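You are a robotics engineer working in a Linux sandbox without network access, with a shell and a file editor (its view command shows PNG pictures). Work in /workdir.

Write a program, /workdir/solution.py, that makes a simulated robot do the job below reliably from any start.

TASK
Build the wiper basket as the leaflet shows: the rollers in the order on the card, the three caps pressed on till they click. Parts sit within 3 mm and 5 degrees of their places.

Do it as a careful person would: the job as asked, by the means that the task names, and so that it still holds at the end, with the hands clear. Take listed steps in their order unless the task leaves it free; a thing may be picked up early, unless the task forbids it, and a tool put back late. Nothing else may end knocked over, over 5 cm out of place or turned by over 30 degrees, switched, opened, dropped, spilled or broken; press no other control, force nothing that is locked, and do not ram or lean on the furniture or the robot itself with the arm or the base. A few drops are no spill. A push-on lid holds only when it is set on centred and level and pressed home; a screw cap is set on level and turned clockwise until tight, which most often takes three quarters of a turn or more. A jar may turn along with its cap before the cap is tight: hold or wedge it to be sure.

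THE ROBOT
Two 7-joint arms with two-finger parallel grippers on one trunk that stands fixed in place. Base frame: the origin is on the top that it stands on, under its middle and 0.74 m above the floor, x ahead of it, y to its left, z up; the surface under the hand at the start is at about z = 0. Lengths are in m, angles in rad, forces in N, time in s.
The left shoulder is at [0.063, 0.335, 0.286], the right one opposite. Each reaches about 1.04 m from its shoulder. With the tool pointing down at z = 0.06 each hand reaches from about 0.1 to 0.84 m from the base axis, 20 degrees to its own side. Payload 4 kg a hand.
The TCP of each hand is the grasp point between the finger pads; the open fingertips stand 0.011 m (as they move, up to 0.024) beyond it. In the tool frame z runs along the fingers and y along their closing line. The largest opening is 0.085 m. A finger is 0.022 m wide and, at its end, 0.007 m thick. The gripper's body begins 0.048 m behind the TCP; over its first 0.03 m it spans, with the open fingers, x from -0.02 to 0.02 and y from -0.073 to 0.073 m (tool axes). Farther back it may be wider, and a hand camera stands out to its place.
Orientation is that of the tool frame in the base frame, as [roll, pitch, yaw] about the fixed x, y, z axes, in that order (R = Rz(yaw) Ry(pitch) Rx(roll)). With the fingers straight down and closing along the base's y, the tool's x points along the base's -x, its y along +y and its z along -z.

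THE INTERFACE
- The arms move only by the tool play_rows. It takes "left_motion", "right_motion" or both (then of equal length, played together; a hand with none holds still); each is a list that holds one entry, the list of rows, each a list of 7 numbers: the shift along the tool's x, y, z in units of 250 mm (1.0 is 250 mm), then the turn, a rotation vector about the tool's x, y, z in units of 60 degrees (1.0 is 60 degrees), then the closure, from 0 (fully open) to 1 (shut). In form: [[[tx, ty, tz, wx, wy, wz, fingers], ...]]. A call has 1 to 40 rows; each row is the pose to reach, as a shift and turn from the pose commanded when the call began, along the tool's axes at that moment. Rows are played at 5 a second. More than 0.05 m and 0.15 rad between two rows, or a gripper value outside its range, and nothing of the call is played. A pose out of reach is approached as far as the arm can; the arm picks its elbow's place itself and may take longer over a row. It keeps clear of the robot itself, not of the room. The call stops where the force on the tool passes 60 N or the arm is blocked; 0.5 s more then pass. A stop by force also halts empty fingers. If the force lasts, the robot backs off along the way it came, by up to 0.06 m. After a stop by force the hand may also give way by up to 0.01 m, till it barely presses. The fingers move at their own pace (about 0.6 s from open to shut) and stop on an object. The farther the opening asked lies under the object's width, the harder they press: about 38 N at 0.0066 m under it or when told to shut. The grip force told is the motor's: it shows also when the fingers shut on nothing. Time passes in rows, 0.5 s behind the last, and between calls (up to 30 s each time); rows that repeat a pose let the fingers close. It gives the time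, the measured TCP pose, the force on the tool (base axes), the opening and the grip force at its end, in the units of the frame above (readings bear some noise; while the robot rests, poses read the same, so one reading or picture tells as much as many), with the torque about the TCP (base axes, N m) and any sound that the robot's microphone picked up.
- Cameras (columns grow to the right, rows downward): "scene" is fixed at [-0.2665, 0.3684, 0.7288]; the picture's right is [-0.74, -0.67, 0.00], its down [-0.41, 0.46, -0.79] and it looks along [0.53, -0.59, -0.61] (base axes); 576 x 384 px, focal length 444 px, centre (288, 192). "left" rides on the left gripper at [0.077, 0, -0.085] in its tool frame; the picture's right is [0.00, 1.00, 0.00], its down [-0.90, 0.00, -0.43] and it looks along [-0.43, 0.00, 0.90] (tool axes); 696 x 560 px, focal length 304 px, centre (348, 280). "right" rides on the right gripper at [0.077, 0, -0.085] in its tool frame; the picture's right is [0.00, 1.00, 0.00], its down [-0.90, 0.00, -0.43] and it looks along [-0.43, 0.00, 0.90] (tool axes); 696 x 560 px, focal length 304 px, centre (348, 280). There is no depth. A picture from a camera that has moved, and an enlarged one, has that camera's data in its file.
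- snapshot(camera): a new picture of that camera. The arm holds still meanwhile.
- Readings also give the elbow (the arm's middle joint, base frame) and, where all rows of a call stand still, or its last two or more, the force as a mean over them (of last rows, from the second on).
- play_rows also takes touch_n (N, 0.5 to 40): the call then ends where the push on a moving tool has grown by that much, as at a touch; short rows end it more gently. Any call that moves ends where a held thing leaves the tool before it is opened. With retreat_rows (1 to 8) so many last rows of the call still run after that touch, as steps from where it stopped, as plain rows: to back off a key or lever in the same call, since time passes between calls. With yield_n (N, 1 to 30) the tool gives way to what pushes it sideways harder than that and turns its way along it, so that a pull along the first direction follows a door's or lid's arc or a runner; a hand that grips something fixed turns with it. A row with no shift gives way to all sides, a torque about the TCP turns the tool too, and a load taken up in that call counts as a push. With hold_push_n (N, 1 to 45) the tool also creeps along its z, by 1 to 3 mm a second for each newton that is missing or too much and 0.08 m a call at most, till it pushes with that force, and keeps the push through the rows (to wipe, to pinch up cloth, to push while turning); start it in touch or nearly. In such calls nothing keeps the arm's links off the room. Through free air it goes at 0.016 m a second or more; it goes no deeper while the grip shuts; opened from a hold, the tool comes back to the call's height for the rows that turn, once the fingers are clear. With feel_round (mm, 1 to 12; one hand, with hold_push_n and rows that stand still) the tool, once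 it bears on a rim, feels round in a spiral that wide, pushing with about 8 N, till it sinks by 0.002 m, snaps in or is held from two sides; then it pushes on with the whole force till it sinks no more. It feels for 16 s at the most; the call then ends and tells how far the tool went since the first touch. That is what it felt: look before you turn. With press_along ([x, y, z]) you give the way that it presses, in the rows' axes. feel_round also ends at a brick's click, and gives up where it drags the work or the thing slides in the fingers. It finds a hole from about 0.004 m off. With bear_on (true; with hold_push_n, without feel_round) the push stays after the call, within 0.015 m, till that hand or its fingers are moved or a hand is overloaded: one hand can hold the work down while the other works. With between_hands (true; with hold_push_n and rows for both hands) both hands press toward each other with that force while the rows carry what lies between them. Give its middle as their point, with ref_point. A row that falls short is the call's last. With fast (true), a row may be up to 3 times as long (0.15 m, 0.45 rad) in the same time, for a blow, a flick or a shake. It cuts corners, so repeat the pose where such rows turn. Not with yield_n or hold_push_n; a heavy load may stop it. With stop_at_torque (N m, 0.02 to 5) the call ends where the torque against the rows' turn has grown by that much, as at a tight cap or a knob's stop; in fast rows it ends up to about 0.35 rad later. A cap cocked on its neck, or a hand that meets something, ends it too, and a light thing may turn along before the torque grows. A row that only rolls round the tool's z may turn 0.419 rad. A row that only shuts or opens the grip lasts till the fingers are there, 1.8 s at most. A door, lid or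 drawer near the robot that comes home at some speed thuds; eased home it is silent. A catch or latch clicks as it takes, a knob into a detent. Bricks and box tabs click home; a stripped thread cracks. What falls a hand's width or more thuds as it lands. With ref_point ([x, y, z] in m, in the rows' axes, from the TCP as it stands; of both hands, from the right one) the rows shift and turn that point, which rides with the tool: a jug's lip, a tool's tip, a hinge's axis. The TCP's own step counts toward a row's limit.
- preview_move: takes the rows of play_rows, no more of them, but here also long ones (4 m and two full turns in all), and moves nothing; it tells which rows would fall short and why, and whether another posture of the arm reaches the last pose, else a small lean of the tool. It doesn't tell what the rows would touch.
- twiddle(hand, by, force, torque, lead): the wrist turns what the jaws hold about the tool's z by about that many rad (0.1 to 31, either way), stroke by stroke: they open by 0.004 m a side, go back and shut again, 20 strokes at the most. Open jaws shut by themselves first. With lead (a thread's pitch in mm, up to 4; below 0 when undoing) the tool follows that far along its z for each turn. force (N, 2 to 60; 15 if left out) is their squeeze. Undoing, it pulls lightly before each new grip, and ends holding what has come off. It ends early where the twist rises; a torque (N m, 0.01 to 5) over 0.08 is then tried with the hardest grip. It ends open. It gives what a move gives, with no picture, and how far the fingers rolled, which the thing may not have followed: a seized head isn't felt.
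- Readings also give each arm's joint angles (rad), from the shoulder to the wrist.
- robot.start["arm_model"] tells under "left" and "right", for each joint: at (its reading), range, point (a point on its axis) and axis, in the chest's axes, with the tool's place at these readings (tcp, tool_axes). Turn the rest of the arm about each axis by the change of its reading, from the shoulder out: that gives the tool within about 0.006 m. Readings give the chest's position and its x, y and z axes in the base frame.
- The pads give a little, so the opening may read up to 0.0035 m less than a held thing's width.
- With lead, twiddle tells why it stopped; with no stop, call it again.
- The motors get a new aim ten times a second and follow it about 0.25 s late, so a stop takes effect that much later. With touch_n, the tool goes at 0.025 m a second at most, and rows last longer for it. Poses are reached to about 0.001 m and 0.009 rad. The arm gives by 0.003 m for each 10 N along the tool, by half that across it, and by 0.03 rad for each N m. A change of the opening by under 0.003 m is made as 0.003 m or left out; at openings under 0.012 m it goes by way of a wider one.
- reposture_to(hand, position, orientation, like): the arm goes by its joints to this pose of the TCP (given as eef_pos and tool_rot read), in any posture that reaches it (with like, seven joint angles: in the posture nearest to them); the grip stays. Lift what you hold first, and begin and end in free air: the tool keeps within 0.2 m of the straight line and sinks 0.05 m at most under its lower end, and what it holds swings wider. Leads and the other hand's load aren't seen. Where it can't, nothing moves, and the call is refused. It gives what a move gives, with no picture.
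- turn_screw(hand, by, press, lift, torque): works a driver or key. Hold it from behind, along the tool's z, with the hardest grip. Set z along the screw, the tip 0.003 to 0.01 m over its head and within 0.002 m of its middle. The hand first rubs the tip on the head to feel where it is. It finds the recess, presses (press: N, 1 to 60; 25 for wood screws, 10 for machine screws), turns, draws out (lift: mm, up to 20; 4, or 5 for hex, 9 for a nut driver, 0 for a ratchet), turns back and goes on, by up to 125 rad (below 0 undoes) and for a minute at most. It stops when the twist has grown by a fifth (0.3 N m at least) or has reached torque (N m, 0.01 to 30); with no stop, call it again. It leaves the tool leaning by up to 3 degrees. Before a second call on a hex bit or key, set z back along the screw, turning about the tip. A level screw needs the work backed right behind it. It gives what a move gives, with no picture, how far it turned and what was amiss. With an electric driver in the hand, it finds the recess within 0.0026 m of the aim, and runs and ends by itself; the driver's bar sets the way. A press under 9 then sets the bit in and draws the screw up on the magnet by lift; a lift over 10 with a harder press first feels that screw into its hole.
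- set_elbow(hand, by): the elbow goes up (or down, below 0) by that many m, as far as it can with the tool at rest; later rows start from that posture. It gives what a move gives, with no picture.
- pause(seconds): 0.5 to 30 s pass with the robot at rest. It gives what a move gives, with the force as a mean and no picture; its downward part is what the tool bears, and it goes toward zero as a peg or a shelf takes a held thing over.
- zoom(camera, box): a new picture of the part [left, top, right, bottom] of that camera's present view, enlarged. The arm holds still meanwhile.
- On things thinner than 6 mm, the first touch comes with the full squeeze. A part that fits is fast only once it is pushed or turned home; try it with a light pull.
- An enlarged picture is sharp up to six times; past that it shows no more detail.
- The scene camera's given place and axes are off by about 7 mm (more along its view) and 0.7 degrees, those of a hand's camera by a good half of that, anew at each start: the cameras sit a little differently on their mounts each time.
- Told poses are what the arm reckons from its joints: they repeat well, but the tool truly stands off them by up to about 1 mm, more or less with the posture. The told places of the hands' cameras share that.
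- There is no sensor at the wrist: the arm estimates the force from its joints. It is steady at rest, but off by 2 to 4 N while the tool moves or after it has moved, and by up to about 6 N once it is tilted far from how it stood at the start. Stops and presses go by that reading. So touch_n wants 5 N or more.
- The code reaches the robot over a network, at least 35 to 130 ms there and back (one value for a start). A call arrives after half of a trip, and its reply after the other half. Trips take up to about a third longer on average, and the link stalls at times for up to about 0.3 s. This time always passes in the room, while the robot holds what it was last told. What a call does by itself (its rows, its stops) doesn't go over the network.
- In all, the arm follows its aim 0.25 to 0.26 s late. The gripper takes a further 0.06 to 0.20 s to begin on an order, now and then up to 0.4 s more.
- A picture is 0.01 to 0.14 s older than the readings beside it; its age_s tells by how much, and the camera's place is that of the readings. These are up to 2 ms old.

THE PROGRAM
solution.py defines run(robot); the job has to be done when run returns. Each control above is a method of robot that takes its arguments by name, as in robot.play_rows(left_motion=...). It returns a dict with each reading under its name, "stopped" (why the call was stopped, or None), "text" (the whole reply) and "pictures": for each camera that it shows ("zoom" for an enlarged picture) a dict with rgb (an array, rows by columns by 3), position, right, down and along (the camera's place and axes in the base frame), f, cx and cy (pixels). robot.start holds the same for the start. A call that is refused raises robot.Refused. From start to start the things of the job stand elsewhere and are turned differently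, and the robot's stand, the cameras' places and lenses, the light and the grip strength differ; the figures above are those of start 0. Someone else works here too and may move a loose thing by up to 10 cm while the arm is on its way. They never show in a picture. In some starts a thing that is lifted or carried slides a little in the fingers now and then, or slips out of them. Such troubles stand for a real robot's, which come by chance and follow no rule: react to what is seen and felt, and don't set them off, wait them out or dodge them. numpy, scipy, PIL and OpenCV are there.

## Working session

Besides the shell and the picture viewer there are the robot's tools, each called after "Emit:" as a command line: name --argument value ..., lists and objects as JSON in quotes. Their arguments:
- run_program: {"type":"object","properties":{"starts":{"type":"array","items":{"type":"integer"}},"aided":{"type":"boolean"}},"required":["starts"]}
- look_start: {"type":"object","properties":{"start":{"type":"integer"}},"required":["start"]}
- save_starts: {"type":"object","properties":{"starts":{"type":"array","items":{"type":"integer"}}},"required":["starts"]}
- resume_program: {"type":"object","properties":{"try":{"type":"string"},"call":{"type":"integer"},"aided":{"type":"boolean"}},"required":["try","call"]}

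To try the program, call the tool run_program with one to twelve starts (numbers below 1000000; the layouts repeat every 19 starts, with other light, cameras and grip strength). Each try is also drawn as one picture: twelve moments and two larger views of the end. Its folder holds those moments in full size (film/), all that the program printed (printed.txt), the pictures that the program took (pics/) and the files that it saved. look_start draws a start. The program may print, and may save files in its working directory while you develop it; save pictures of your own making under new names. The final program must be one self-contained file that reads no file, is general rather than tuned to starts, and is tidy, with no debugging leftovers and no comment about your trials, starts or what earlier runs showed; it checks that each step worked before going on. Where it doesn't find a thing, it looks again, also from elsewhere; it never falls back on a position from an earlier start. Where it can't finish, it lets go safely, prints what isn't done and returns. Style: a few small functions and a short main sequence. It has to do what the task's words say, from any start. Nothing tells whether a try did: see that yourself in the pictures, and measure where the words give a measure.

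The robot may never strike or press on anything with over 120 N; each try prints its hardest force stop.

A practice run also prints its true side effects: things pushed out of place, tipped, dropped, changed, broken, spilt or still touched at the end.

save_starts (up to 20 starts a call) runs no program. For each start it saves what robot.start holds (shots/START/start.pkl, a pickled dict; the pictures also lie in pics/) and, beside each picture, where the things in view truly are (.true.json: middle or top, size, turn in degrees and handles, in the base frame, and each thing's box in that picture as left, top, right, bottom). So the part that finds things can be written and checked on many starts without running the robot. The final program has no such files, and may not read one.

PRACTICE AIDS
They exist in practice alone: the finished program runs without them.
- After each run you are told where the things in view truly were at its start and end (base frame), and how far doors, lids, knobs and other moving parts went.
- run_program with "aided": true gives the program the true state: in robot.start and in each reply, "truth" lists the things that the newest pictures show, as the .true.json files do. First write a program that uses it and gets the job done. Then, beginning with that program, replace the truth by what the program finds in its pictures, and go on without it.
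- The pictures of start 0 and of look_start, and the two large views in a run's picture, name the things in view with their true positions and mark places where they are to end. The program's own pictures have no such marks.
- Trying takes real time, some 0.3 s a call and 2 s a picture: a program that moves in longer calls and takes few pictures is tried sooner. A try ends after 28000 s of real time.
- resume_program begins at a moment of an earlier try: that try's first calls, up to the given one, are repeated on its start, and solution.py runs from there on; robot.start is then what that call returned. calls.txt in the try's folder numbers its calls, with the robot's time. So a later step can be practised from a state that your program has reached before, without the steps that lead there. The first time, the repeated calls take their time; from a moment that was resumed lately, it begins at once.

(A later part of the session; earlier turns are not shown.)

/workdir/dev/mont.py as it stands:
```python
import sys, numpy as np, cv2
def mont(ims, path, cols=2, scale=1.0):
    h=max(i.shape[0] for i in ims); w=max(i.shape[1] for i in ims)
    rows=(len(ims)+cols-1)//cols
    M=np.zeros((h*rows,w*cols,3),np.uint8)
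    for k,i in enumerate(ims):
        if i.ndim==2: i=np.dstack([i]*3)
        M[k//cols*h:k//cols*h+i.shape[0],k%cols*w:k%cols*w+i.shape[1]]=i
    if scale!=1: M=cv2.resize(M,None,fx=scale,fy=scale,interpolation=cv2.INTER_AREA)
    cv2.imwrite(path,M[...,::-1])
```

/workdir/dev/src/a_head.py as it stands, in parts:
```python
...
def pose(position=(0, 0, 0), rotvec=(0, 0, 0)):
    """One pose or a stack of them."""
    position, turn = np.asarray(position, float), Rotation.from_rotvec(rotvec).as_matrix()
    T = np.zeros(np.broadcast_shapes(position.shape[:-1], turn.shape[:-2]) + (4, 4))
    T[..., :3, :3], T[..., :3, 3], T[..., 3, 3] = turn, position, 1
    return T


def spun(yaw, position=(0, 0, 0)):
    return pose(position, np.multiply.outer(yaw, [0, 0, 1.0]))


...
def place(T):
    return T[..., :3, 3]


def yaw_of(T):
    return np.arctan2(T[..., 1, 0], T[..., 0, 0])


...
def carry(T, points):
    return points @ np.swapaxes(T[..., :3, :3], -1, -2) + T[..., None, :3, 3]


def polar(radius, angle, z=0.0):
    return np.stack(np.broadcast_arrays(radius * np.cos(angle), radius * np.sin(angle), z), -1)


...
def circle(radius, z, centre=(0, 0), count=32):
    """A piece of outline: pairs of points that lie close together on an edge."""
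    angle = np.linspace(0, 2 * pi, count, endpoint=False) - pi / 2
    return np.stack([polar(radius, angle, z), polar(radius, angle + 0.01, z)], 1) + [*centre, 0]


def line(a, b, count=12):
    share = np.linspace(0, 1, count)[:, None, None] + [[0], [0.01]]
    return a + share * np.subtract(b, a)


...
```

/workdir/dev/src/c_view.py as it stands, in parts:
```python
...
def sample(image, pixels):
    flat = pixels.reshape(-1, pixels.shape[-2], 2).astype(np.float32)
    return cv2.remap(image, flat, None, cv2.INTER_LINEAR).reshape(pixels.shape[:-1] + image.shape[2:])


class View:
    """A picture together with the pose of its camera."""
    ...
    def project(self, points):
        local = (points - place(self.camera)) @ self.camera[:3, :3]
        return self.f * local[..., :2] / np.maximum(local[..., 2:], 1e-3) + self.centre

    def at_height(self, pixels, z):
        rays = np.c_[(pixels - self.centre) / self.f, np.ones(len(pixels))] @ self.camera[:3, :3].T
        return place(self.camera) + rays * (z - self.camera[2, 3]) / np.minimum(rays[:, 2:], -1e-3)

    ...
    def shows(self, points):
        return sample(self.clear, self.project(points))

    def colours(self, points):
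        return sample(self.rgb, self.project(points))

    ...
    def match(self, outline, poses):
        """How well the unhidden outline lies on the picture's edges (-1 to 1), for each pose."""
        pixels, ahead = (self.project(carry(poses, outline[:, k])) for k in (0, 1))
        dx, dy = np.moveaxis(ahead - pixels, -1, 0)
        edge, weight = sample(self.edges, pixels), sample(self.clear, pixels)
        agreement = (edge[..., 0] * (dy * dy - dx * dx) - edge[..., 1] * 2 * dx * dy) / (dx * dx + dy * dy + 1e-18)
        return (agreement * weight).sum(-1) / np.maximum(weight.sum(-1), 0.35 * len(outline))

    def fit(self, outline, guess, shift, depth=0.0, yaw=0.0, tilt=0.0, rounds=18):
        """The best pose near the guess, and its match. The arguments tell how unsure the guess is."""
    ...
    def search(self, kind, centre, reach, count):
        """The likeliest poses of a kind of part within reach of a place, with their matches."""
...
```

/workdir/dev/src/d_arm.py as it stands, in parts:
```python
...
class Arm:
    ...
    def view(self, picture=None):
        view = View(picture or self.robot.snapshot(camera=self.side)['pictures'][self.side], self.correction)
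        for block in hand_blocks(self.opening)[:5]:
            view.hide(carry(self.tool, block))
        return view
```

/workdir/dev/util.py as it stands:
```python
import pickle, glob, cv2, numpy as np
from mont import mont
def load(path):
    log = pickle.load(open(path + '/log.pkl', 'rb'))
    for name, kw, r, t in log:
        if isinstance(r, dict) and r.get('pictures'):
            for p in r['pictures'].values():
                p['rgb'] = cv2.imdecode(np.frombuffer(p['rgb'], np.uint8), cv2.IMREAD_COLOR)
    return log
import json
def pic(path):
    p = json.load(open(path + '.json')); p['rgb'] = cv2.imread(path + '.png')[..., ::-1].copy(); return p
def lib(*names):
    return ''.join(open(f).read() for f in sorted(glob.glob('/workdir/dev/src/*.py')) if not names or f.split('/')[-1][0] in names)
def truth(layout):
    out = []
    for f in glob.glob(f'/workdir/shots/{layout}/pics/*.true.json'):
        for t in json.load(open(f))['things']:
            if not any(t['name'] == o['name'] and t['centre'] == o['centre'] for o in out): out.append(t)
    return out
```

```bash
cd /workdir/dev && cp t.py tv.py && cat > t.py <<'E'
from tv import *
import pickle
rows=[]
for L in range(10):
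    vs=views(f'../runs/006_start{19+L}'); tr=truth(L)
    for vi,v in enumerate(vs):
        for kind in (WHITE,BLACK,CAP,RING,SPIDER):
            tt=np.array([t['centre'] for t in tr if t['name']==names[kind.name]])
            f=v.search(kind,[0.3,v.tool[1,3]],0.35,40 if kind.details is None else 30)
            seen=set()
            for T,m in f:
                d=norm(tt[:,:2]-place(T)[:2],axis=1)
                r=sum(kind.rims)/2 if len(kind.rims)>1 else 0.004
                ring=lambda r:np.median(v.colours(carry(T,circle(r,kind.height)[:,0])),0)
                true=d.min()<(0.025 if kind is SPIDER else 0.016) and d.argmin() not in seen
                if true: seen.add(d.argmin())
                rows.append(dict(L=L,v=vi,kind=kind.name,true=true,m=m,T=T,face=ring(r),core=ring(0.001),out=ring(kind.rims[0]+0.008),d=d.min(),off=norm(place(T)[:2]-place(v.camera)[:2])))
            for i,t in enumerate(tt):
                off=norm(t[:2]-place(v.camera)[:2])
                if i not in seen and off<0.25 and v.shows(t[None])[0]>0: print('missed',L,vi,kind.name,t,round(off,2))
pickle.dump(rows,open('rows.pkl','wb'))
for k in names:
    R=[r for r in rows if r['kind']==k and r['off']<0.25]
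    print(k,'true',np.percentile([r['m'] for r in R if r['true']],[0,5,50,100]),'false',np.percentile([r['m'] for r in R if not r['true']],[50,90,99,100]))
E
time python3 t.py
```

```text
missed 1 4 spider [ 0.406 -0.258  0.014] 0.11
missed 3 4 spider [ 0.411 -0.293  0.014] 0.13
missed 9 4 spider [ 0.424 -0.246  0.014] 0.12
white roller true [0.494 0.613 0.732 0.818] false [0.394 0.647 0.739 0.771]
black roller true [0.486 0.575 0.678 0.774] false [0.386 0.63  0.766 0.808]
cap true [0.471 0.666 0.726 0.783] false [0.456 0.598 0.768 0.888]
middle ring true [0.72  0.75  0.811 0.857] false [0.149 0.212 0.498 0.541]
spider true [0.152 0.172 0.723 0.787] false [0.157 0.198 0.241 0.696]
real	1m42.584s
user	1m32.967s
sys	0m4.950s
```

```bash
cd /workdir/dev && cat > t2.py <<'E'
import pickle, numpy as np
np.set_printoptions(suppress=True, linewidth=200, precision=3)
rows=pickle.load(open('rows.pkl','rb'))
import matplotlib; matplotlib.use('Agg'); import matplotlib.pyplot as plt
fig,ax=plt.subplots(2,3,figsize=(18,11))
for j,k in enumerate(['white roller','black roller','cap']):
    for true,c in ((False,'r'),(True,'g')):
        R=[r for r in rows if r['kind']==k and r['true']==true and r['m']>0.45 and r['off']<0.3]
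        f=np.array([r['face'] for r in R]); o=np.array([r['out'] for r in R]); co=np.array([r['core'] for r in R]); m=np.array([r['m'] for r in R])
        if k!='cap':
            ax[0,j].scatter(f.mean(1),f.mean(1)/o.mean(1),c=c,s=8); ax[0,j].set_title(k+' face vs ratio')
            ax[1,j].scatter(m,(f.max(1)-f.min(1))/f.mean(1),c=c,s=8); ax[1,j].set_title('m vs sat')
        else:
            ax[0,j].scatter(f.mean(1),(f[:,2]-f[:,0])/f[:,2],c=c,s=8); ax[0,j].set_title('cap face vs blue')
            ax[1,j].scatter(m,co.mean(1)/f.mean(1),c=c,s=8); ax[1,j].set_title('m vs core/face')
plt.tight_layout(); plt.savefig('../v/m.png',dpi=80)
E
python3 t2.py
```

```text
Traceback (most recent call last):
  File "/workdir/dev/t2.py", line 4, in <module>
    import matplotlib; matplotlib.use('Agg'); import matplotlib.pyplot as plt
    ^^^^^^^^^^^^^^^^^
ModuleNotFoundError: No module named 'matplotlib'
```

View /workdir/v/m.png

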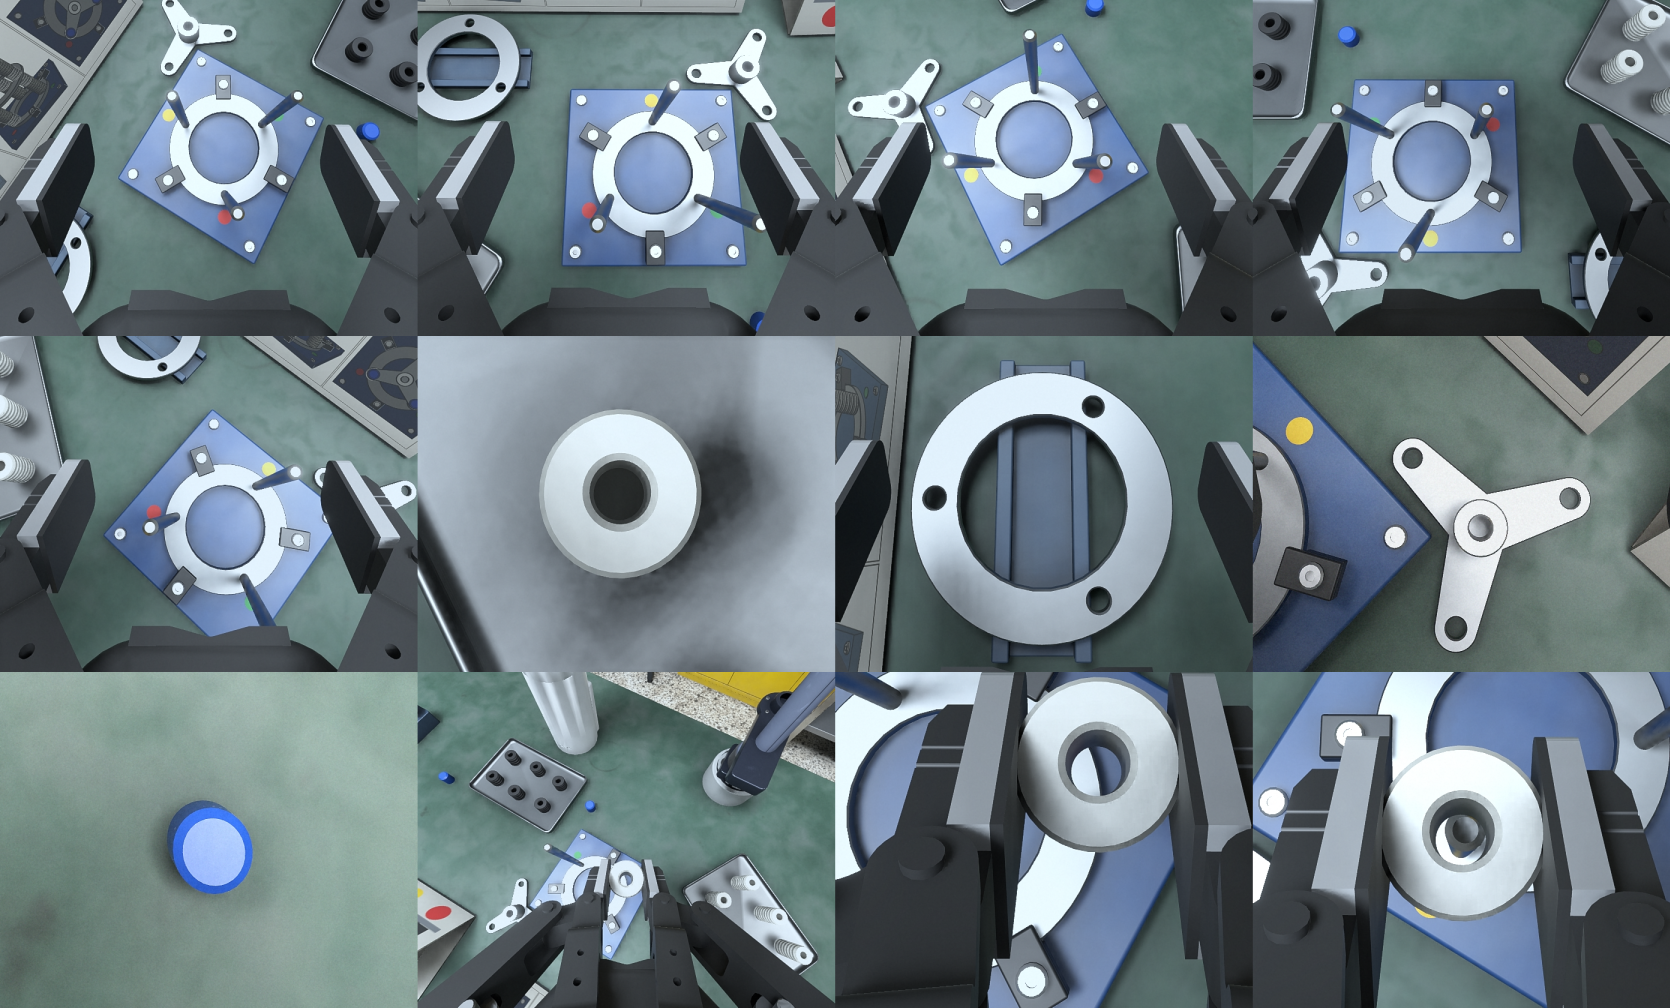

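```bash
cd /workdir/dev && cat >> util.py <<'E'
def scatter(sets, title, w=420, h=340):
    im = np.full((h, w, 3), 255, np.uint8); P = np.concatenate([np.c_[x, y] for x, y, c in sets]); lo, hi = P.min(0), P.max(0)
    for t in np.linspace(0, 1, 6):
        v = lo + t * (hi - lo); x, y = int(45 + t * (w - 60)), int(h - 25 - t * (h - 50))
        cv2.line(im, (x, 25), (x, h - 25), (225,) * 3); cv2.line(im, (45, y), (w - 15, y), (225,) * 3)
        cv2.putText(im, '%.3g' % v[0], (x - 14, h - 8), 0, .38, (0, 0, 0)); cv2.putText(im, '%.3g' % v[1], (2, y + 4), 0, .38, (0, 0, 0))
    for x, y, c in sets:
        for p in (np.c_[x, y] - lo) / (hi - lo): cv2.circle(im, (int(45 + p[0] * (w - 60)), int(h - 25 - p[1] * (h - 50))), 2, c, -1)
    cv2.putText(im, title, (50, 15), 0, .5, (0, 0, 0)); return im
E
cat > t2.py <<'E'
from util import *
rows=pickle.load(open('rows.pkl','rb'))
A=[];B=[]
for j,k in enumerate(['white roller','black roller','cap']):
    a=[];b=[]
    for true,c in ((False,(255,0,0)),(True,(0,160,0))):
        R=[r for r in rows if r['kind']==k and r['true']==true and r['m']>0.45 and r['off']<0.3]
        f=np.array([r['face'] for r in R]); o=np.array([r['out'] for r in R]); co=np.array([r['core'] for r in R]); m=np.array([r['m'] for r in R])
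        if k!='cap':
            a.append((f.mean(1),np.minimum(f.mean(1)/o.mean(1),2.5),c)); b.append((m,np.minimum(co.mean(1)/f.mean(1),1.5),c))
        else:
            a.append((f.mean(1),(f[:,2]-f[:,0])/f[:,2],c)); b.append((m,np.clip((o[:,1]-o[:,0])/o[:,1],-.2,.5),c))
    A.append(scatter(a,k+' face vs ratio|blue')); B.append(scatter(b,'m vs core/face | green out'))
mont(A+B,'../v/m.png',3)
E
python3 t2.py
```

```text
(no output)
```

View /workdir/v/m.png

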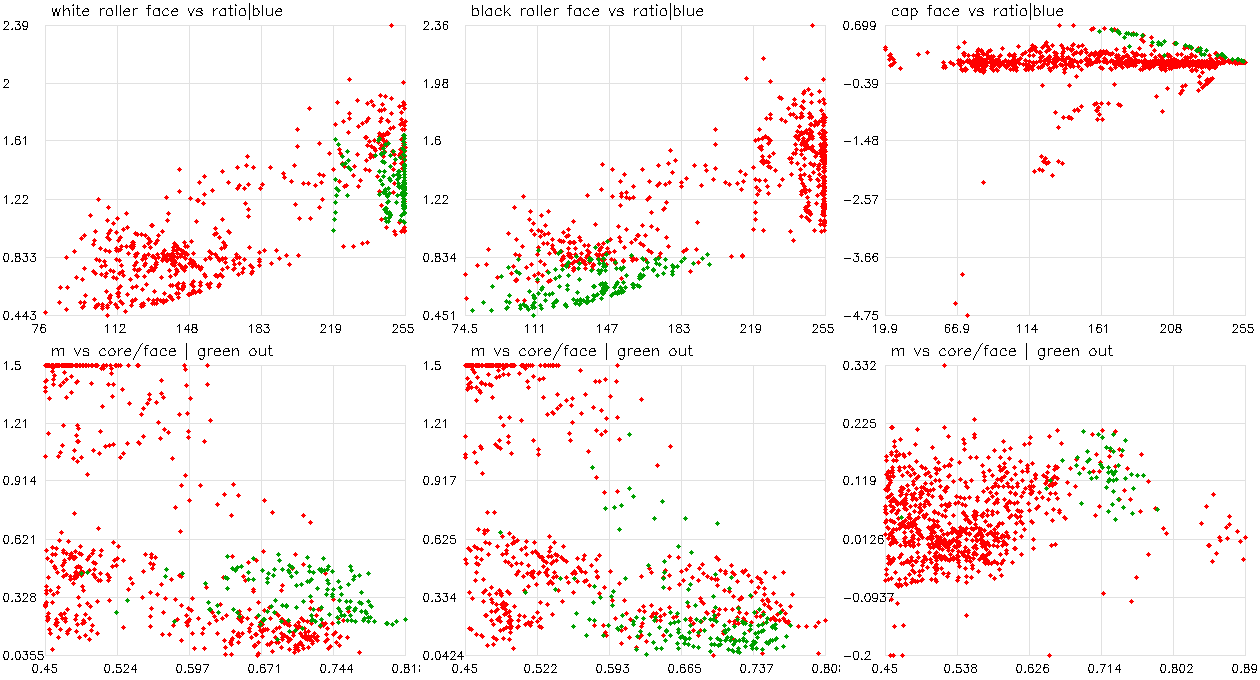

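```bash
cd /workdir/dev && cat > t2.py <<'E'
from tv import *
rows=pickle.load(open('rows.pkl','rb'))
out={k:[] for k in ('white roller','black roller','cap')}; feats={k:[] for k in out}
K={'white roller':WHITE,'black roller':BLACK,'cap':CAP}
by=[-.12,-.07,.38,-.117,-.122,.226,.231,-.117,.481,-.067]; bx=[.31,.31,.31,.307,.31,.363,.358,.307,.308,.36]
for L in range(10):
    vs=views(f'../runs/006_start{19+L}')
    for vi,v in enumerate(vs):
        R=[r for r in rows if r['L']==L and r['v']==vi]
        big=[(place(r['T']),0.062) for r in R if r['kind'] in('middle ring','spider') and r['m']>0.6]+[(np.array([bx[L],by[L],0]),0.095)]
        for r in R:
            if r['kind'] not in out or r['m']<0.5 or r['off']>0.33: continue
            if any(norm((place(r['T'])-p)[:2])<rad for p,rad in big): continue
            f=r['face'].mean(); k=K[r['kind']]
            disc=np.concatenate([v.colours(carry(r['T'],circle(x,k.height)[:,0])) for x in (0.003,0.006,0.008)])
            blue=np.percentile(disc[:,2]-np.maximum(disc[:,0],disc[:,1]*0+disc[:,0]),70)
            ob=r['out'][2]-r['out'][0]
            if k is WHITE and f<205 or k is BLACK and f>=205: continue
            if k is CAP and blue-ob<12 and not r['true']: continue
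            feats[k.name].append((r['true'],r['m'],blue-ob,r['off']))
            if not r['true'] or r['m']<0.58 or (k is CAP and blue-ob<45):
                c=v.project(place(r['T'])+[0,0,k.height]); im=cv2.resize(cv2.getRectSubPix(v.rgb,(36,36),tuple(map(float,c))),(90,90),interpolation=cv2.INTER_CUBIC).clip(0,255).astype(np.uint8)
                cv2.putText(im,'%s%.2f'%(k.name[0],r['m'])+(' %d'%(blue-ob) if k is CAP else ''),(1,11),0,.4,(0,255,0) if r['true'] else (255,0,0))
                cv2.putText(im,'%.2f'%norm(place(r['T'])[:2]-[bx[L],by[L]]),(1,87),0,.4,(255,255,0))
                out[k.name].append((r['m'],im))
ims=[]
for k in out:
    o=sorted(out[k],key=lambda x:-x[0]); print(k,len(o),sum(f[0] for f in feats[k])); ims+=[i for m,i in o[:54]]; ims+=[ims[0]*0]*(-len(ims)%18)
mont(ims,'../v/m.png',18)
E
python3 t2.py
```

```text
white roller 28 161
black roller 87 189
cap 68 55
```

View /workdir/v/m.png

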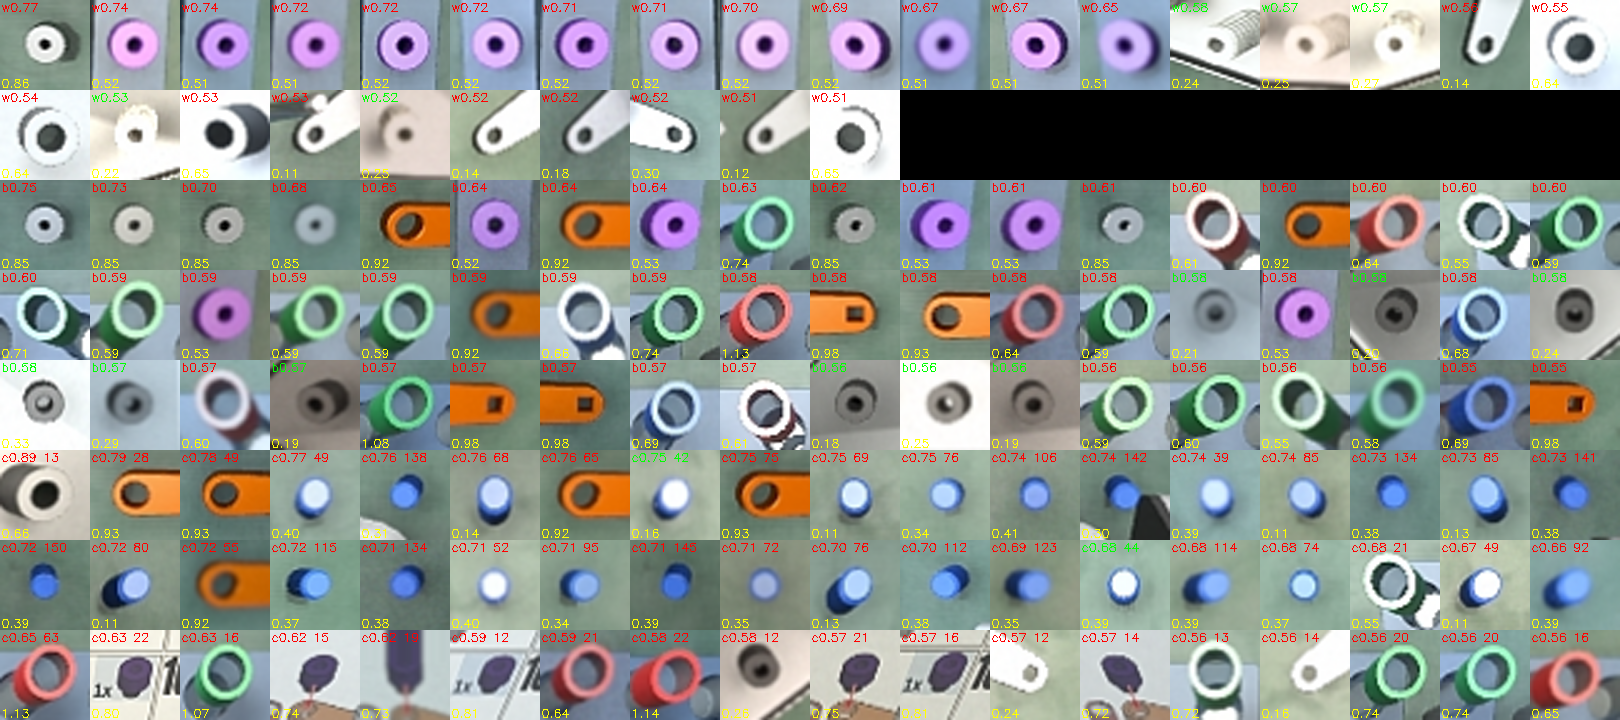

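```bash
cd /workdir/dev && cat > t2.py <<'E'
from tv import *
info={}
for L in range(19):
    st=pickle.load(open(f'../shots/{L}/start.pkl','rb'))
    best=(None,0,'')
    for cam,p in st['pictures'].items():
        v=View(p)
        for T,m in v.search(BASE,[0.3,0.2],0.5,8):
            T,m=v.fit(BASE.outline,T,0.003,0.008,0.03,0.01,10)
            if m>best[1]: best=(T,m,cam)
    tr=truth(L)
    feet=sorted({(t['name'][:7],t['foot_top_z'][0]) for t in tr})
    print(L,np.round(place(best[0]),3),round(np.degrees(yaw_of(best[0]))),round(best[1],2),best[2],len(tr),[f[1] for f in feet], st['chest position'], st['left_eef_pos'], st['right_eef_pos'])
    info[L]=place(best[0])
pickle.dump(info,open('bases.pkl','wb'))
E
python3 t2.py
```

```text
0 [ 0.308 -0.119  0.003] 0 0.64 right 16 [0.0, 0.0, 0.004, 0.012, 0.004] [0.0002, -0.0001, 0.2857] [0.5433, -0.0087, 0.3359] [0.4217, -0.45, 0.3675]
1 [ 0.312 -0.069 -0.001] 0 0.65 left 16 [0.0, 0.0, 0.004, 0.012, 0.004] [-0.0001, 0.0001, 0.2857] [0.3554, 0.1231, 0.3949] [0.4782, -0.2585, 0.3361]
2 [ 0.312  0.379 -0.002] 0 0.64 right 16 [0.0, 0.0, 0.004, 0.012, 0.004] [0.0, -0.0, 0.2858] [0.3648, 0.5102, 0.4133] [0.3758, 0.0228, 0.3229]
3 [ 0.318 -0.122  0.007] 0 0.73 left 16 [0.0, 0.0, 0.004, 0.012, 0.004] [0.0001, -0.0, 0.2858] [0.5392, 0.0689, 0.3481] [0.3717, -0.2709, 0.3209]
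4 [ 0.309 -0.129  0.002] 0 0.67 left 16 [0.0, 0.0, 0.004, 0.012, 0.004] [-0.0, 0.0, 0.2858] [0.4557, -0.0562, 0.4174] [0.487, -0.4486, 0.3138]
5 [ 0.354  0.235 -0.004] 0 0.63 left 16 [0.0, 0.0, 0.004, 0.012, 0.004] [0.0, -0.0, 0.2858] [0.3743, 0.5392, 0.3423] [0.3745, 0.0382, 0.3686]
6 [0.356 0.226 0.002] 0 0.62 right 16 [0.0, 0.0, 0.004, 0.012, 0.004] [0.0001, -0.0, 0.2857] [0.3871, 0.5224, 0.3806] [0.3764, 0.0073, 0.3321]
7 [ 0.313 -0.117  0.005] 0 0.65 right 16 [0.0, 0.0, 0.004, 0.012, 0.004] [-0.0001, -0.0001, 0.2858] [0.5423, -0.0343, 0.3316] [0.4313, -0.4553, 0.35]
8 [ 0.31   0.479 -0.002] 0 0.67 right 16 [0.0, 0.0, 0.004, 0.012, 0.004] [-0.0002, 0.0001, 0.2858] [0.0619, 0.6759, 0.4111] [0.3715, 0.0579, 0.3436]
9 [ 0.365 -0.073 -0.008] 0 0.7 left 16 [0.0, 0.0, 0.004, 0.012, 0.004] [0.0001, -0.0, 0.2856] [0.5429, 0.0221, 0.3181] [0.445, -0.4168, 0.3251]
10 [0.311 0.484 0.008] 0 0.64 right 16 [0.0, 0.0, 0.004, 0.012, 0.004] [0.0001, 0.0001, 0.2856] [0.0624, 0.6769, 0.4023] [0.37, 0.0709, 0.3808]
11 [0.3   0.479 0.004] 0 0.65 right 16 [0.0, 0.0, 0.004, 0.012, 0.004] [0.0001, -0.0001, 0.2859] [0.0615, 0.6761, 0.3847] [0.3693, 0.071, 0.4101]
12 [ 0.358 -0.068 -0.002] 0 0.63 right 16 [0.0, 0.0, 0.004, 0.012, 0.004] [0.0, -0.0001, 0.2859] [0.3705, 0.0672, 0.4197] [0.3527, -0.2951, 0.3887]
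13 [ 0.362 -0.07  -0.003] 0 0.64 left 16 [0.0, 0.0, 0.0, 0.004, 0.012, 0.004, 0.004] [-0.0, 0.0, 0.2857] [0.4598, 0.0085, 0.4014] [0.4102, -0.4257, 0.3945]
14 [ 0.362  0.234 -0.006] 0 0.63 left 16 [0.0, 0.0, 0.004, 0.012, 0.004] [0.0, -0.0, 0.2858] [0.4234, 0.585, 0.3557] [0.3762, 0.0012, 0.3923]
15 [0.358 0.228 0.004] 0 0.63 right 16 [0.0, 0.0, 0.004, 0.012, 0.004] [0.0, 0.0, 0.2858] [0.3648, 0.51, 0.3501] [0.4592, 0.0309, 0.3713]
16 [ 0.366  0.33  -0.007] 0 0.67 left 16 [0.0, 0.0, 0.004, 0.012, 0.004] [0.0001, 0.0001, 0.2858] [0.3825, 0.4966, 0.4011] [0.3688, 0.0741, 0.377]
17 [0.362 0.429 0.   ] 0 0.63 right 16 [0.0, 0.0, 0.004, 0.012, 0.004] [-0.0, -0.0002, 0.2859] [0.1692, 0.6626, 0.4087] [0.3687, 0.0723, 0.361]
18 [ 0.312 -0.121 -0.004] 0 0.66 right 16 [0.0, 0.0, 0.004, 0.012, 0.004] [-0.0, -0.0001, 0.2856] [0.4543, -0.0647, 0.37] [0.461, -0.5223, 0.3652]
```

```bash
cd /workdir/dev && python3 - <<'E'
from util import *
for t in truth(13): print(t['name'],t['centre'],t['foot_top_z'],t['tilt'],t['size'])
for L in range(19):
    print(L,[ (t['name'],t['tilt']) for t in truth(L) if t['tilt']], end=' ')
st=pickle.load(open('../shots/13/start.pkl','rb'))
mont([cv2.resize(st['pictures'][c]['rgb'],None,fx=s,fy=s) for c,s in (('scene',1.3),('left',1),('right',1))],'../v/m.png',3,0.8)
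E
```

```text
short black roller [0.265, -0.261, 0.014] [0.004, 0.024] 0 [0.024, 0.023, 0.02]
short black roller [0.25, -0.315, 0.014] [0.004, 0.024] 0 [0.024, 0.023, 0.02]
long white roller [0.195, 0.018, 0.024] [0.004, 0.044] 0 [0.024, 0.023, 0.04]
short black roller [0.241, -0.373, 0.014] [0.004, 0.024] 0 [0.024, 0.023, 0.02]
short black roller [0.318, -0.274, 0.014] [0.004, 0.024] 0 [0.024, 0.023, 0.02]
short black roller [0.309, -0.332, 0.014] [0.004, 0.024] 0 [0.024, 0.023, 0.02]
long white roller [0.212, 0.096, 0.024] [0.004, 0.044] 0 [0.024, 0.023, 0.04]
long white roller [0.241, 0.048, 0.024] [0.004, 0.044] 0 [0.024, 0.023, 0.04]
short black roller [0.294, -0.386, 0.014] [0.004, 0.024] 0 [0.024, 0.023, 0.02]
middle ring [0.447, 0.131, 0.015] [0.012, 0.018] 0 [0.11, 0.11, 0.006]
drive spider [0.435, -0.229, 0.014] [0.0, 0.028] 0 [0.098, 0.088, 0.028]
blue retaining cap [0.466, -0.346, 0.009] [0.0, 0.017] 0 [0.018, 0.018, 0.017]
blue retaining cap [0.456, -0.422, 0.009] [0.0, 0.017] 0 [0.018, 0.018, 0.017]
blue retaining cap [0.492, -0.507, 0.009] [0.0, 0.017] 0 [0.018, 0.018, 0.017]
leaflet [0.624, 0.052, 0.133] [0.0, 0.265] 0 [0.42, 0.193, 0.265]
square post [0.37, -0.585, 0.062] [0.004, 0.12] 0 [0.014, 0.014, 0.116]
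0 [] 1 [] 2 [] 3 [] 4 [] 5 [] 6 [] 7 [] 8 [] 9 [] 10 [] 11 [] 12 [] 13 [] 14 [] 15 [] 16 [] 17 [] 18 [] 
```

View /workdir/v/m.png

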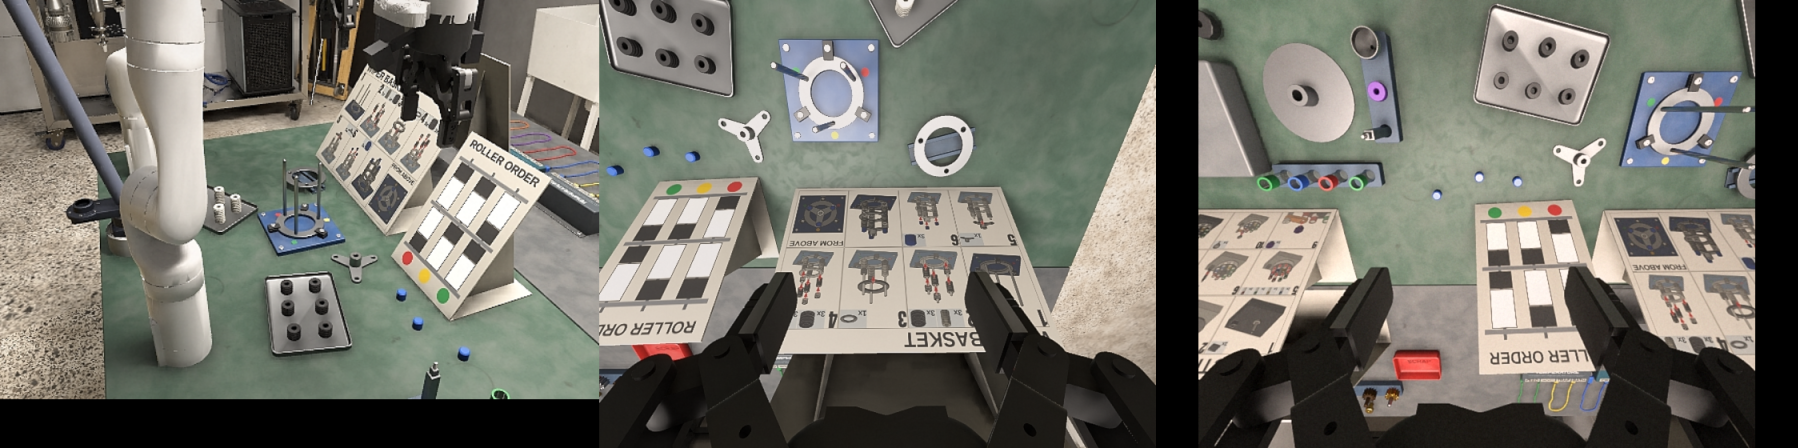

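```bash
cd /workdir/dev && cat >> src/b_parts.py <<'E'

COLUMNS = np.array([0.0595, 0, -0.0595])
SHEET = pose([0, 0, 0.028], [0, -radians(60), 0])      # the card's face: x up from its middle dot, y to the left
CARD = carry(SHEET, np.concatenate([piece for y in COLUMNS for piece in (
    circle(0.014, 0, (0, y)), *(line((0.03, y + side, 0), (0.2, y + side, 0)) for side in (0.02, -0.02)))]))
E
cat > t2.py <<'E'
from tv import *
def find_card(view):
    r,g,b=np.moveaxis(cv2.GaussianBlur(view.rgb,(0,0),1),-1,0)
    _,_,stats,middles=cv2.connectedComponentsWithStats((np.minimum(r,g)-b>60).astype(np.uint8))
    best=(None,0)
    for spot in view.at_height(middles[1:][stats[1:,4]>30],SHEET[2,3])*[1,1,0]:
        poses=(spun(radians(np.arange(-60,61,2)),spot)[:,None]@pose(np.outer(COLUMNS,[0,1,0]))).reshape(-1,4,4)
        m=view.match(CARD,poses)
        if m.max()>best[1]: best=(poses[m.argmax()],m.max())
    if best[0] is None: return best
    return view.fit(CARD,best[0],0.003,0.01,0.03,0.02)
ims=[]
for L in range(19):
    st=pickle.load(open(f'../shots/{L}/start.pkl','rb')); row=[]; best=(0,)
    for cam,p in st['pictures'].items():
        v=View(p); T,m=find_card(v)
        if T is None: continue
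        row.append('%s %.3f %.3f %.3f y%.0f m%.2f'%(cam,*place(T),np.degrees(yaw_of(T)),m))
        if m>best[0] and cam!='scene': best=(m,v,T)
    print(L,' | '.join(row))
    if best[0]:
        m,v,T=best
        s,y=np.meshgrid(np.arange(.23,-.03,-.001),np.arange(.1,-.1,-.001),indexing='ij')
        ims.append(v.colours(carry(T@SHEET,np.dstack([s,y,0*s]))).astype(np.uint8))
mont(ims,'../v/m.png',10,0.9)
E
python3 t2.py
```

```text
0 scene 0.460 -0.375 -0.004 y1 m0.63 | right 0.459 -0.369 0.010 y2 m0.75 | left 0.464 -0.368 -0.005 y2 m0.71
1 scene 0.477 -0.296 0.002 y-4 m0.59 | right 0.487 -0.294 0.006 y-4 m0.72 | left 0.493 -0.295 -0.005 y-5 m0.73
2 scene 0.472 0.100 -0.003 y2 m0.57 | right 0.492 0.109 -0.005 y2 m0.64 | left 0.481 0.122 0.005 y3 m0.62
3 scene 0.492 -0.362 -0.005 y1 m0.60 | right 0.487 -0.357 -0.006 y-0 m0.70 | left 0.497 -0.360 0.001 y1 m0.75
4 scene 0.496 -0.349 -0.001 y1 m0.61 | right 0.482 -0.339 0.005 y1 m0.74 | left 0.477 -0.337 0.016 y1 m0.71
5 scene 0.507 -0.014 0.015 y-3 m0.68 | right 0.534 -0.008 0.002 y-2 m0.66 | left 0.510 0.032 0.004 y-19 m0.24
6 right 0.517 -0.125 0.002 y22 m0.67
7 scene 0.480 -0.371 -0.010 y3 m0.62 | right 0.486 -0.358 0.001 y2 m0.69 | left 0.485 -0.412 -0.001 y2 m0.63
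8 scene 0.512 0.239 -0.006 y1 m0.66 | right 0.497 0.256 -0.004 y1 m0.63 | left 0.500 0.194 -0.002 y8 m0.29
9 scene 0.543 -0.311 -0.002 y2 m0.64 | right 0.534 -0.319 -0.006 y1 m0.69 | left 0.535 -0.310 -0.001 y1 m0.70
10 scene 0.498 0.243 -0.002 y2 m0.60 | right 0.478 0.251 0.007 y1 m0.61 | left 0.475 0.198 0.001 y5 m0.33
11 scene 0.509 0.230 -0.000 y-1 m0.58 | right 0.480 0.243 0.001 y0 m0.63 | left 0.484 0.254 0.003 y-0 m0.49
12 scene 0.509 -0.274 -0.002 y-3 m0.67 | right 0.514 -0.274 -0.006 y-5 m0.66 | left 0.519 -0.277 -0.000 y-5 m0.65
13 scene 0.503 -0.338 0.015 y2 m0.70 | right 0.520 -0.328 0.001 y3 m0.67 | left 0.520 -0.321 0.012 y3 m0.70
14 scene 0.514 0.015 -0.002 y-7 m0.62 | right 0.515 0.012 0.003 y-7 m0.70 | left 0.390 0.207 0.007 y-34 m0.20
15 scene 0.517 0.035 0.005 y5 m0.60 | right 0.541 -0.011 0.002 y4 m0.64 | left 0.540 -0.008 0.000 y3 m0.70
16 scene 0.552 0.091 -0.001 y-6 m0.62 | right 0.536 0.102 0.006 y-6 m0.76 | left 0.539 0.118 0.006 y-5 m0.69
17 scene 0.550 0.179 -0.007 y3 m0.66 | right 0.548 0.185 -0.002 y1 m0.70 | left 0.539 0.198 -0.004 y2 m0.48
18 scene 0.501 -0.375 -0.011 y1 m0.61 | right 0.482 -0.377 0.004 y-0 m0.63 | left 0.480 -0.376 -0.003 y0 m0.60
```

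View /workdir/v/m.png

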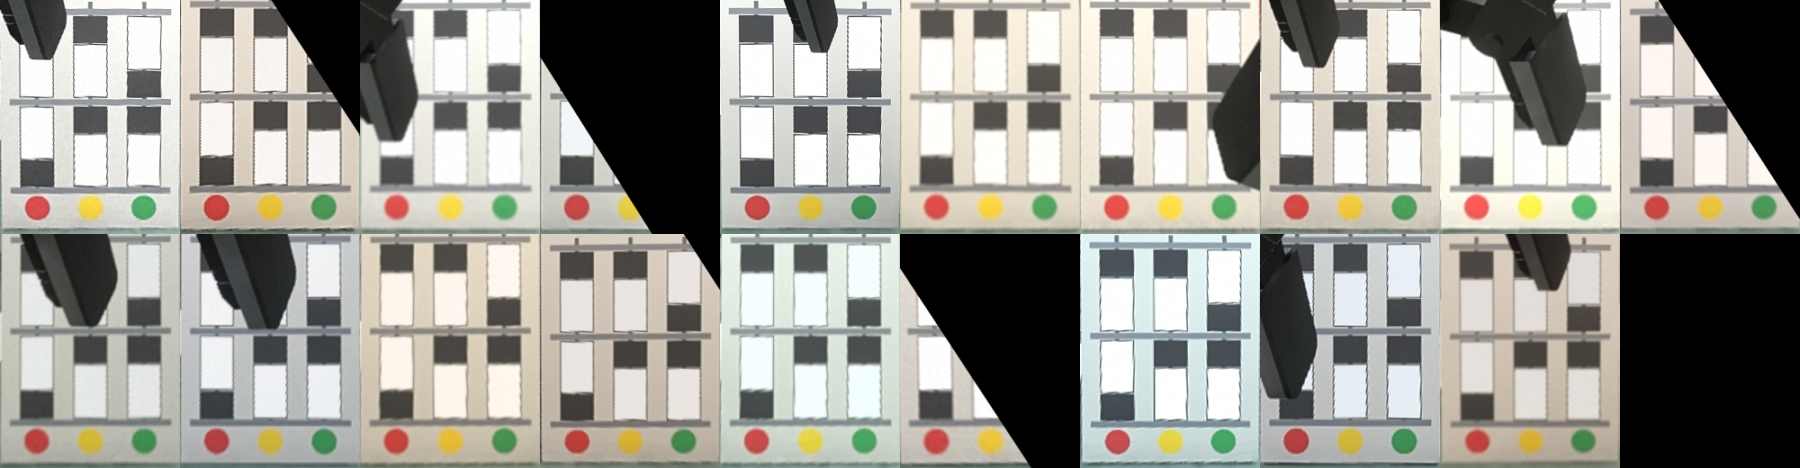

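```bash
cd /workdir/dev && cat > t2.py <<'E'
from tv import *
bases=pickle.load(open('bases.pkl','rb'))
def bare(v,centre):
    tint=np.log(cv2.GaussianBlur(v.rgb,(0,0),1)+8); tint-=tint.mean(2,keepdims=True)
    around=polar(np.arange(.1,.35,.01)[:,None],AROUND)+centre
    pts=around[v.shows(around)>0.5]
    table=np.median(sample(tint,v.project(pts)),0)
    d=norm(tint-table,axis=2)
    return d,table
ims=[]
for L in (0,2,3,5,6,9):
    vs=views(f'../runs/006_start{19+L}')
    for v in (vs[2],vs[4]):
        d,table=bare(v,place(v.camera)*[1,1,0]); print(L,table,norm(table))
        im=v.rgb.astype(np.uint8).copy(); m=d>0.55*norm(table); im[m]=im[m]//3+np.array([150,0,0],np.uint8)
        ims.append(im[:400])
mont(ims,'../v/m.png',4,0.62)
E
python3 t2.py
```

```text
0 [-0.051  0.07  -0.025] 0.08991096
0 [-0.075  0.075 -0.012] 0.10660467
2 [-0.067  0.057  0.007] 0.08798937
2 [-0.113  0.065  0.046] 0.1378587
3 [-0.017  0.067 -0.054] 0.0877837
3 [-0.023  0.062 -0.049] 0.08298566
5 [-0.063  0.074 -0.013] 0.09856694
5 [-0.132  0.079  0.052] 0.16199172
6 [ 0.002  0.066 -0.072] 0.09771839
6 [-0.047  0.077 -0.034] 0.09675573
9 [-0.013  0.062 -0.05 ] 0.08055495
9 [-0.07   0.078 -0.008] 0.10522618
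```

View /workdir/v/m.png

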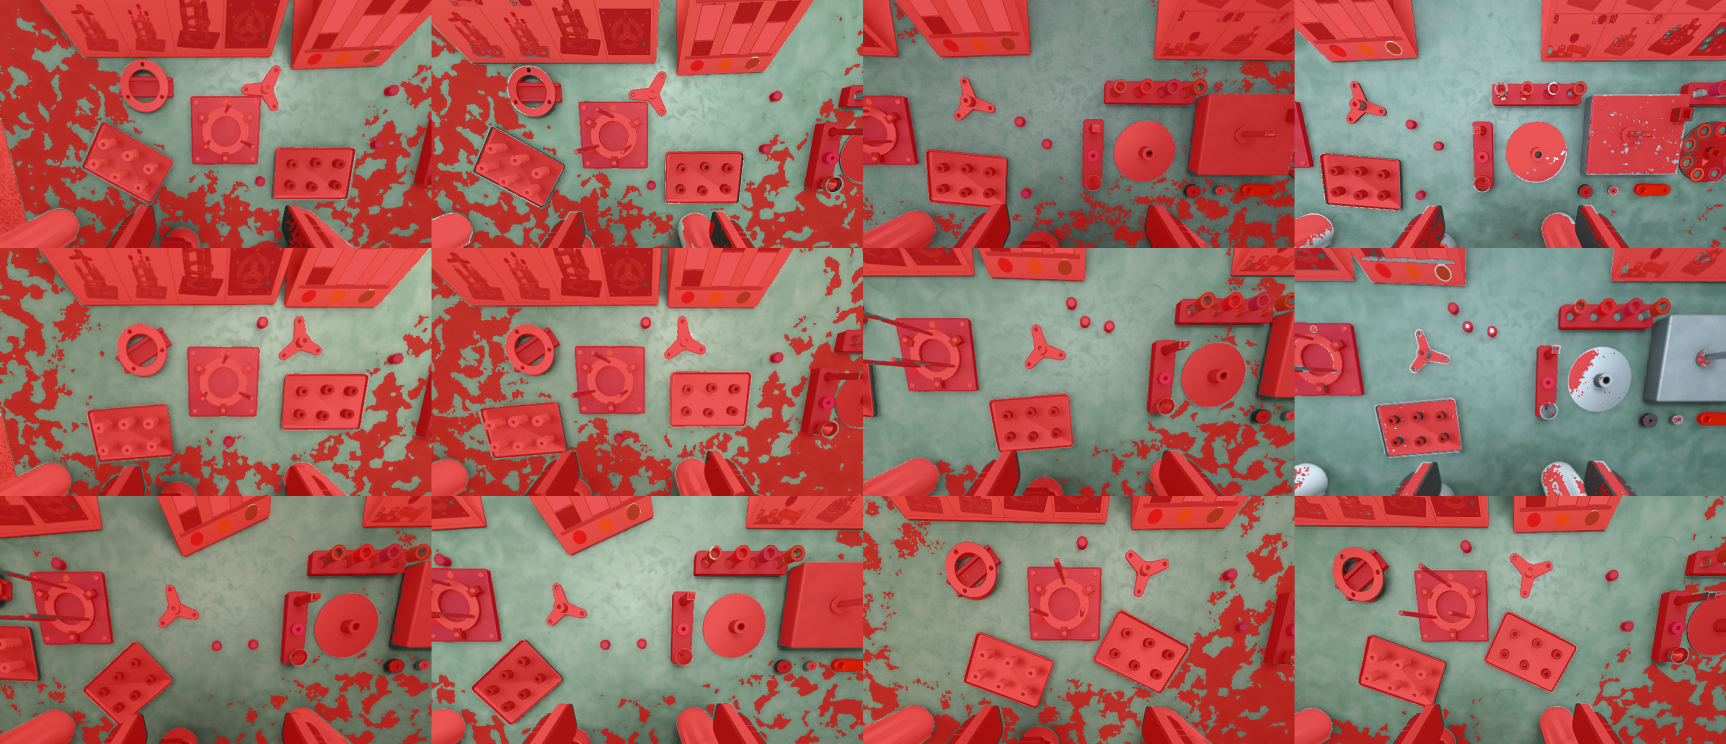

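```bash
cd /workdir/dev && cat > t2.py <<'E'
from tv import *
ims=[]
for L in (0,2,3,5,6,9):
    vs=views(f'../runs/006_start{19+L}')
    for v in (vs[2],vs[4]):
        r,g,b=np.moveaxis(cv2.GaussianBlur(v.rgb,(0,0),1),-1,0)
        im=v.rgb.astype(np.uint8).copy(); m=~(2*g-r-b>0.06*g+8); im[m]=im[m]//3+np.array([150,0,0],np.uint8)
        ims.append(im[:400])
mont(ims,'../v/m.png',4,0.5)
E
python3 t2.py
```

```text
(no output)
```

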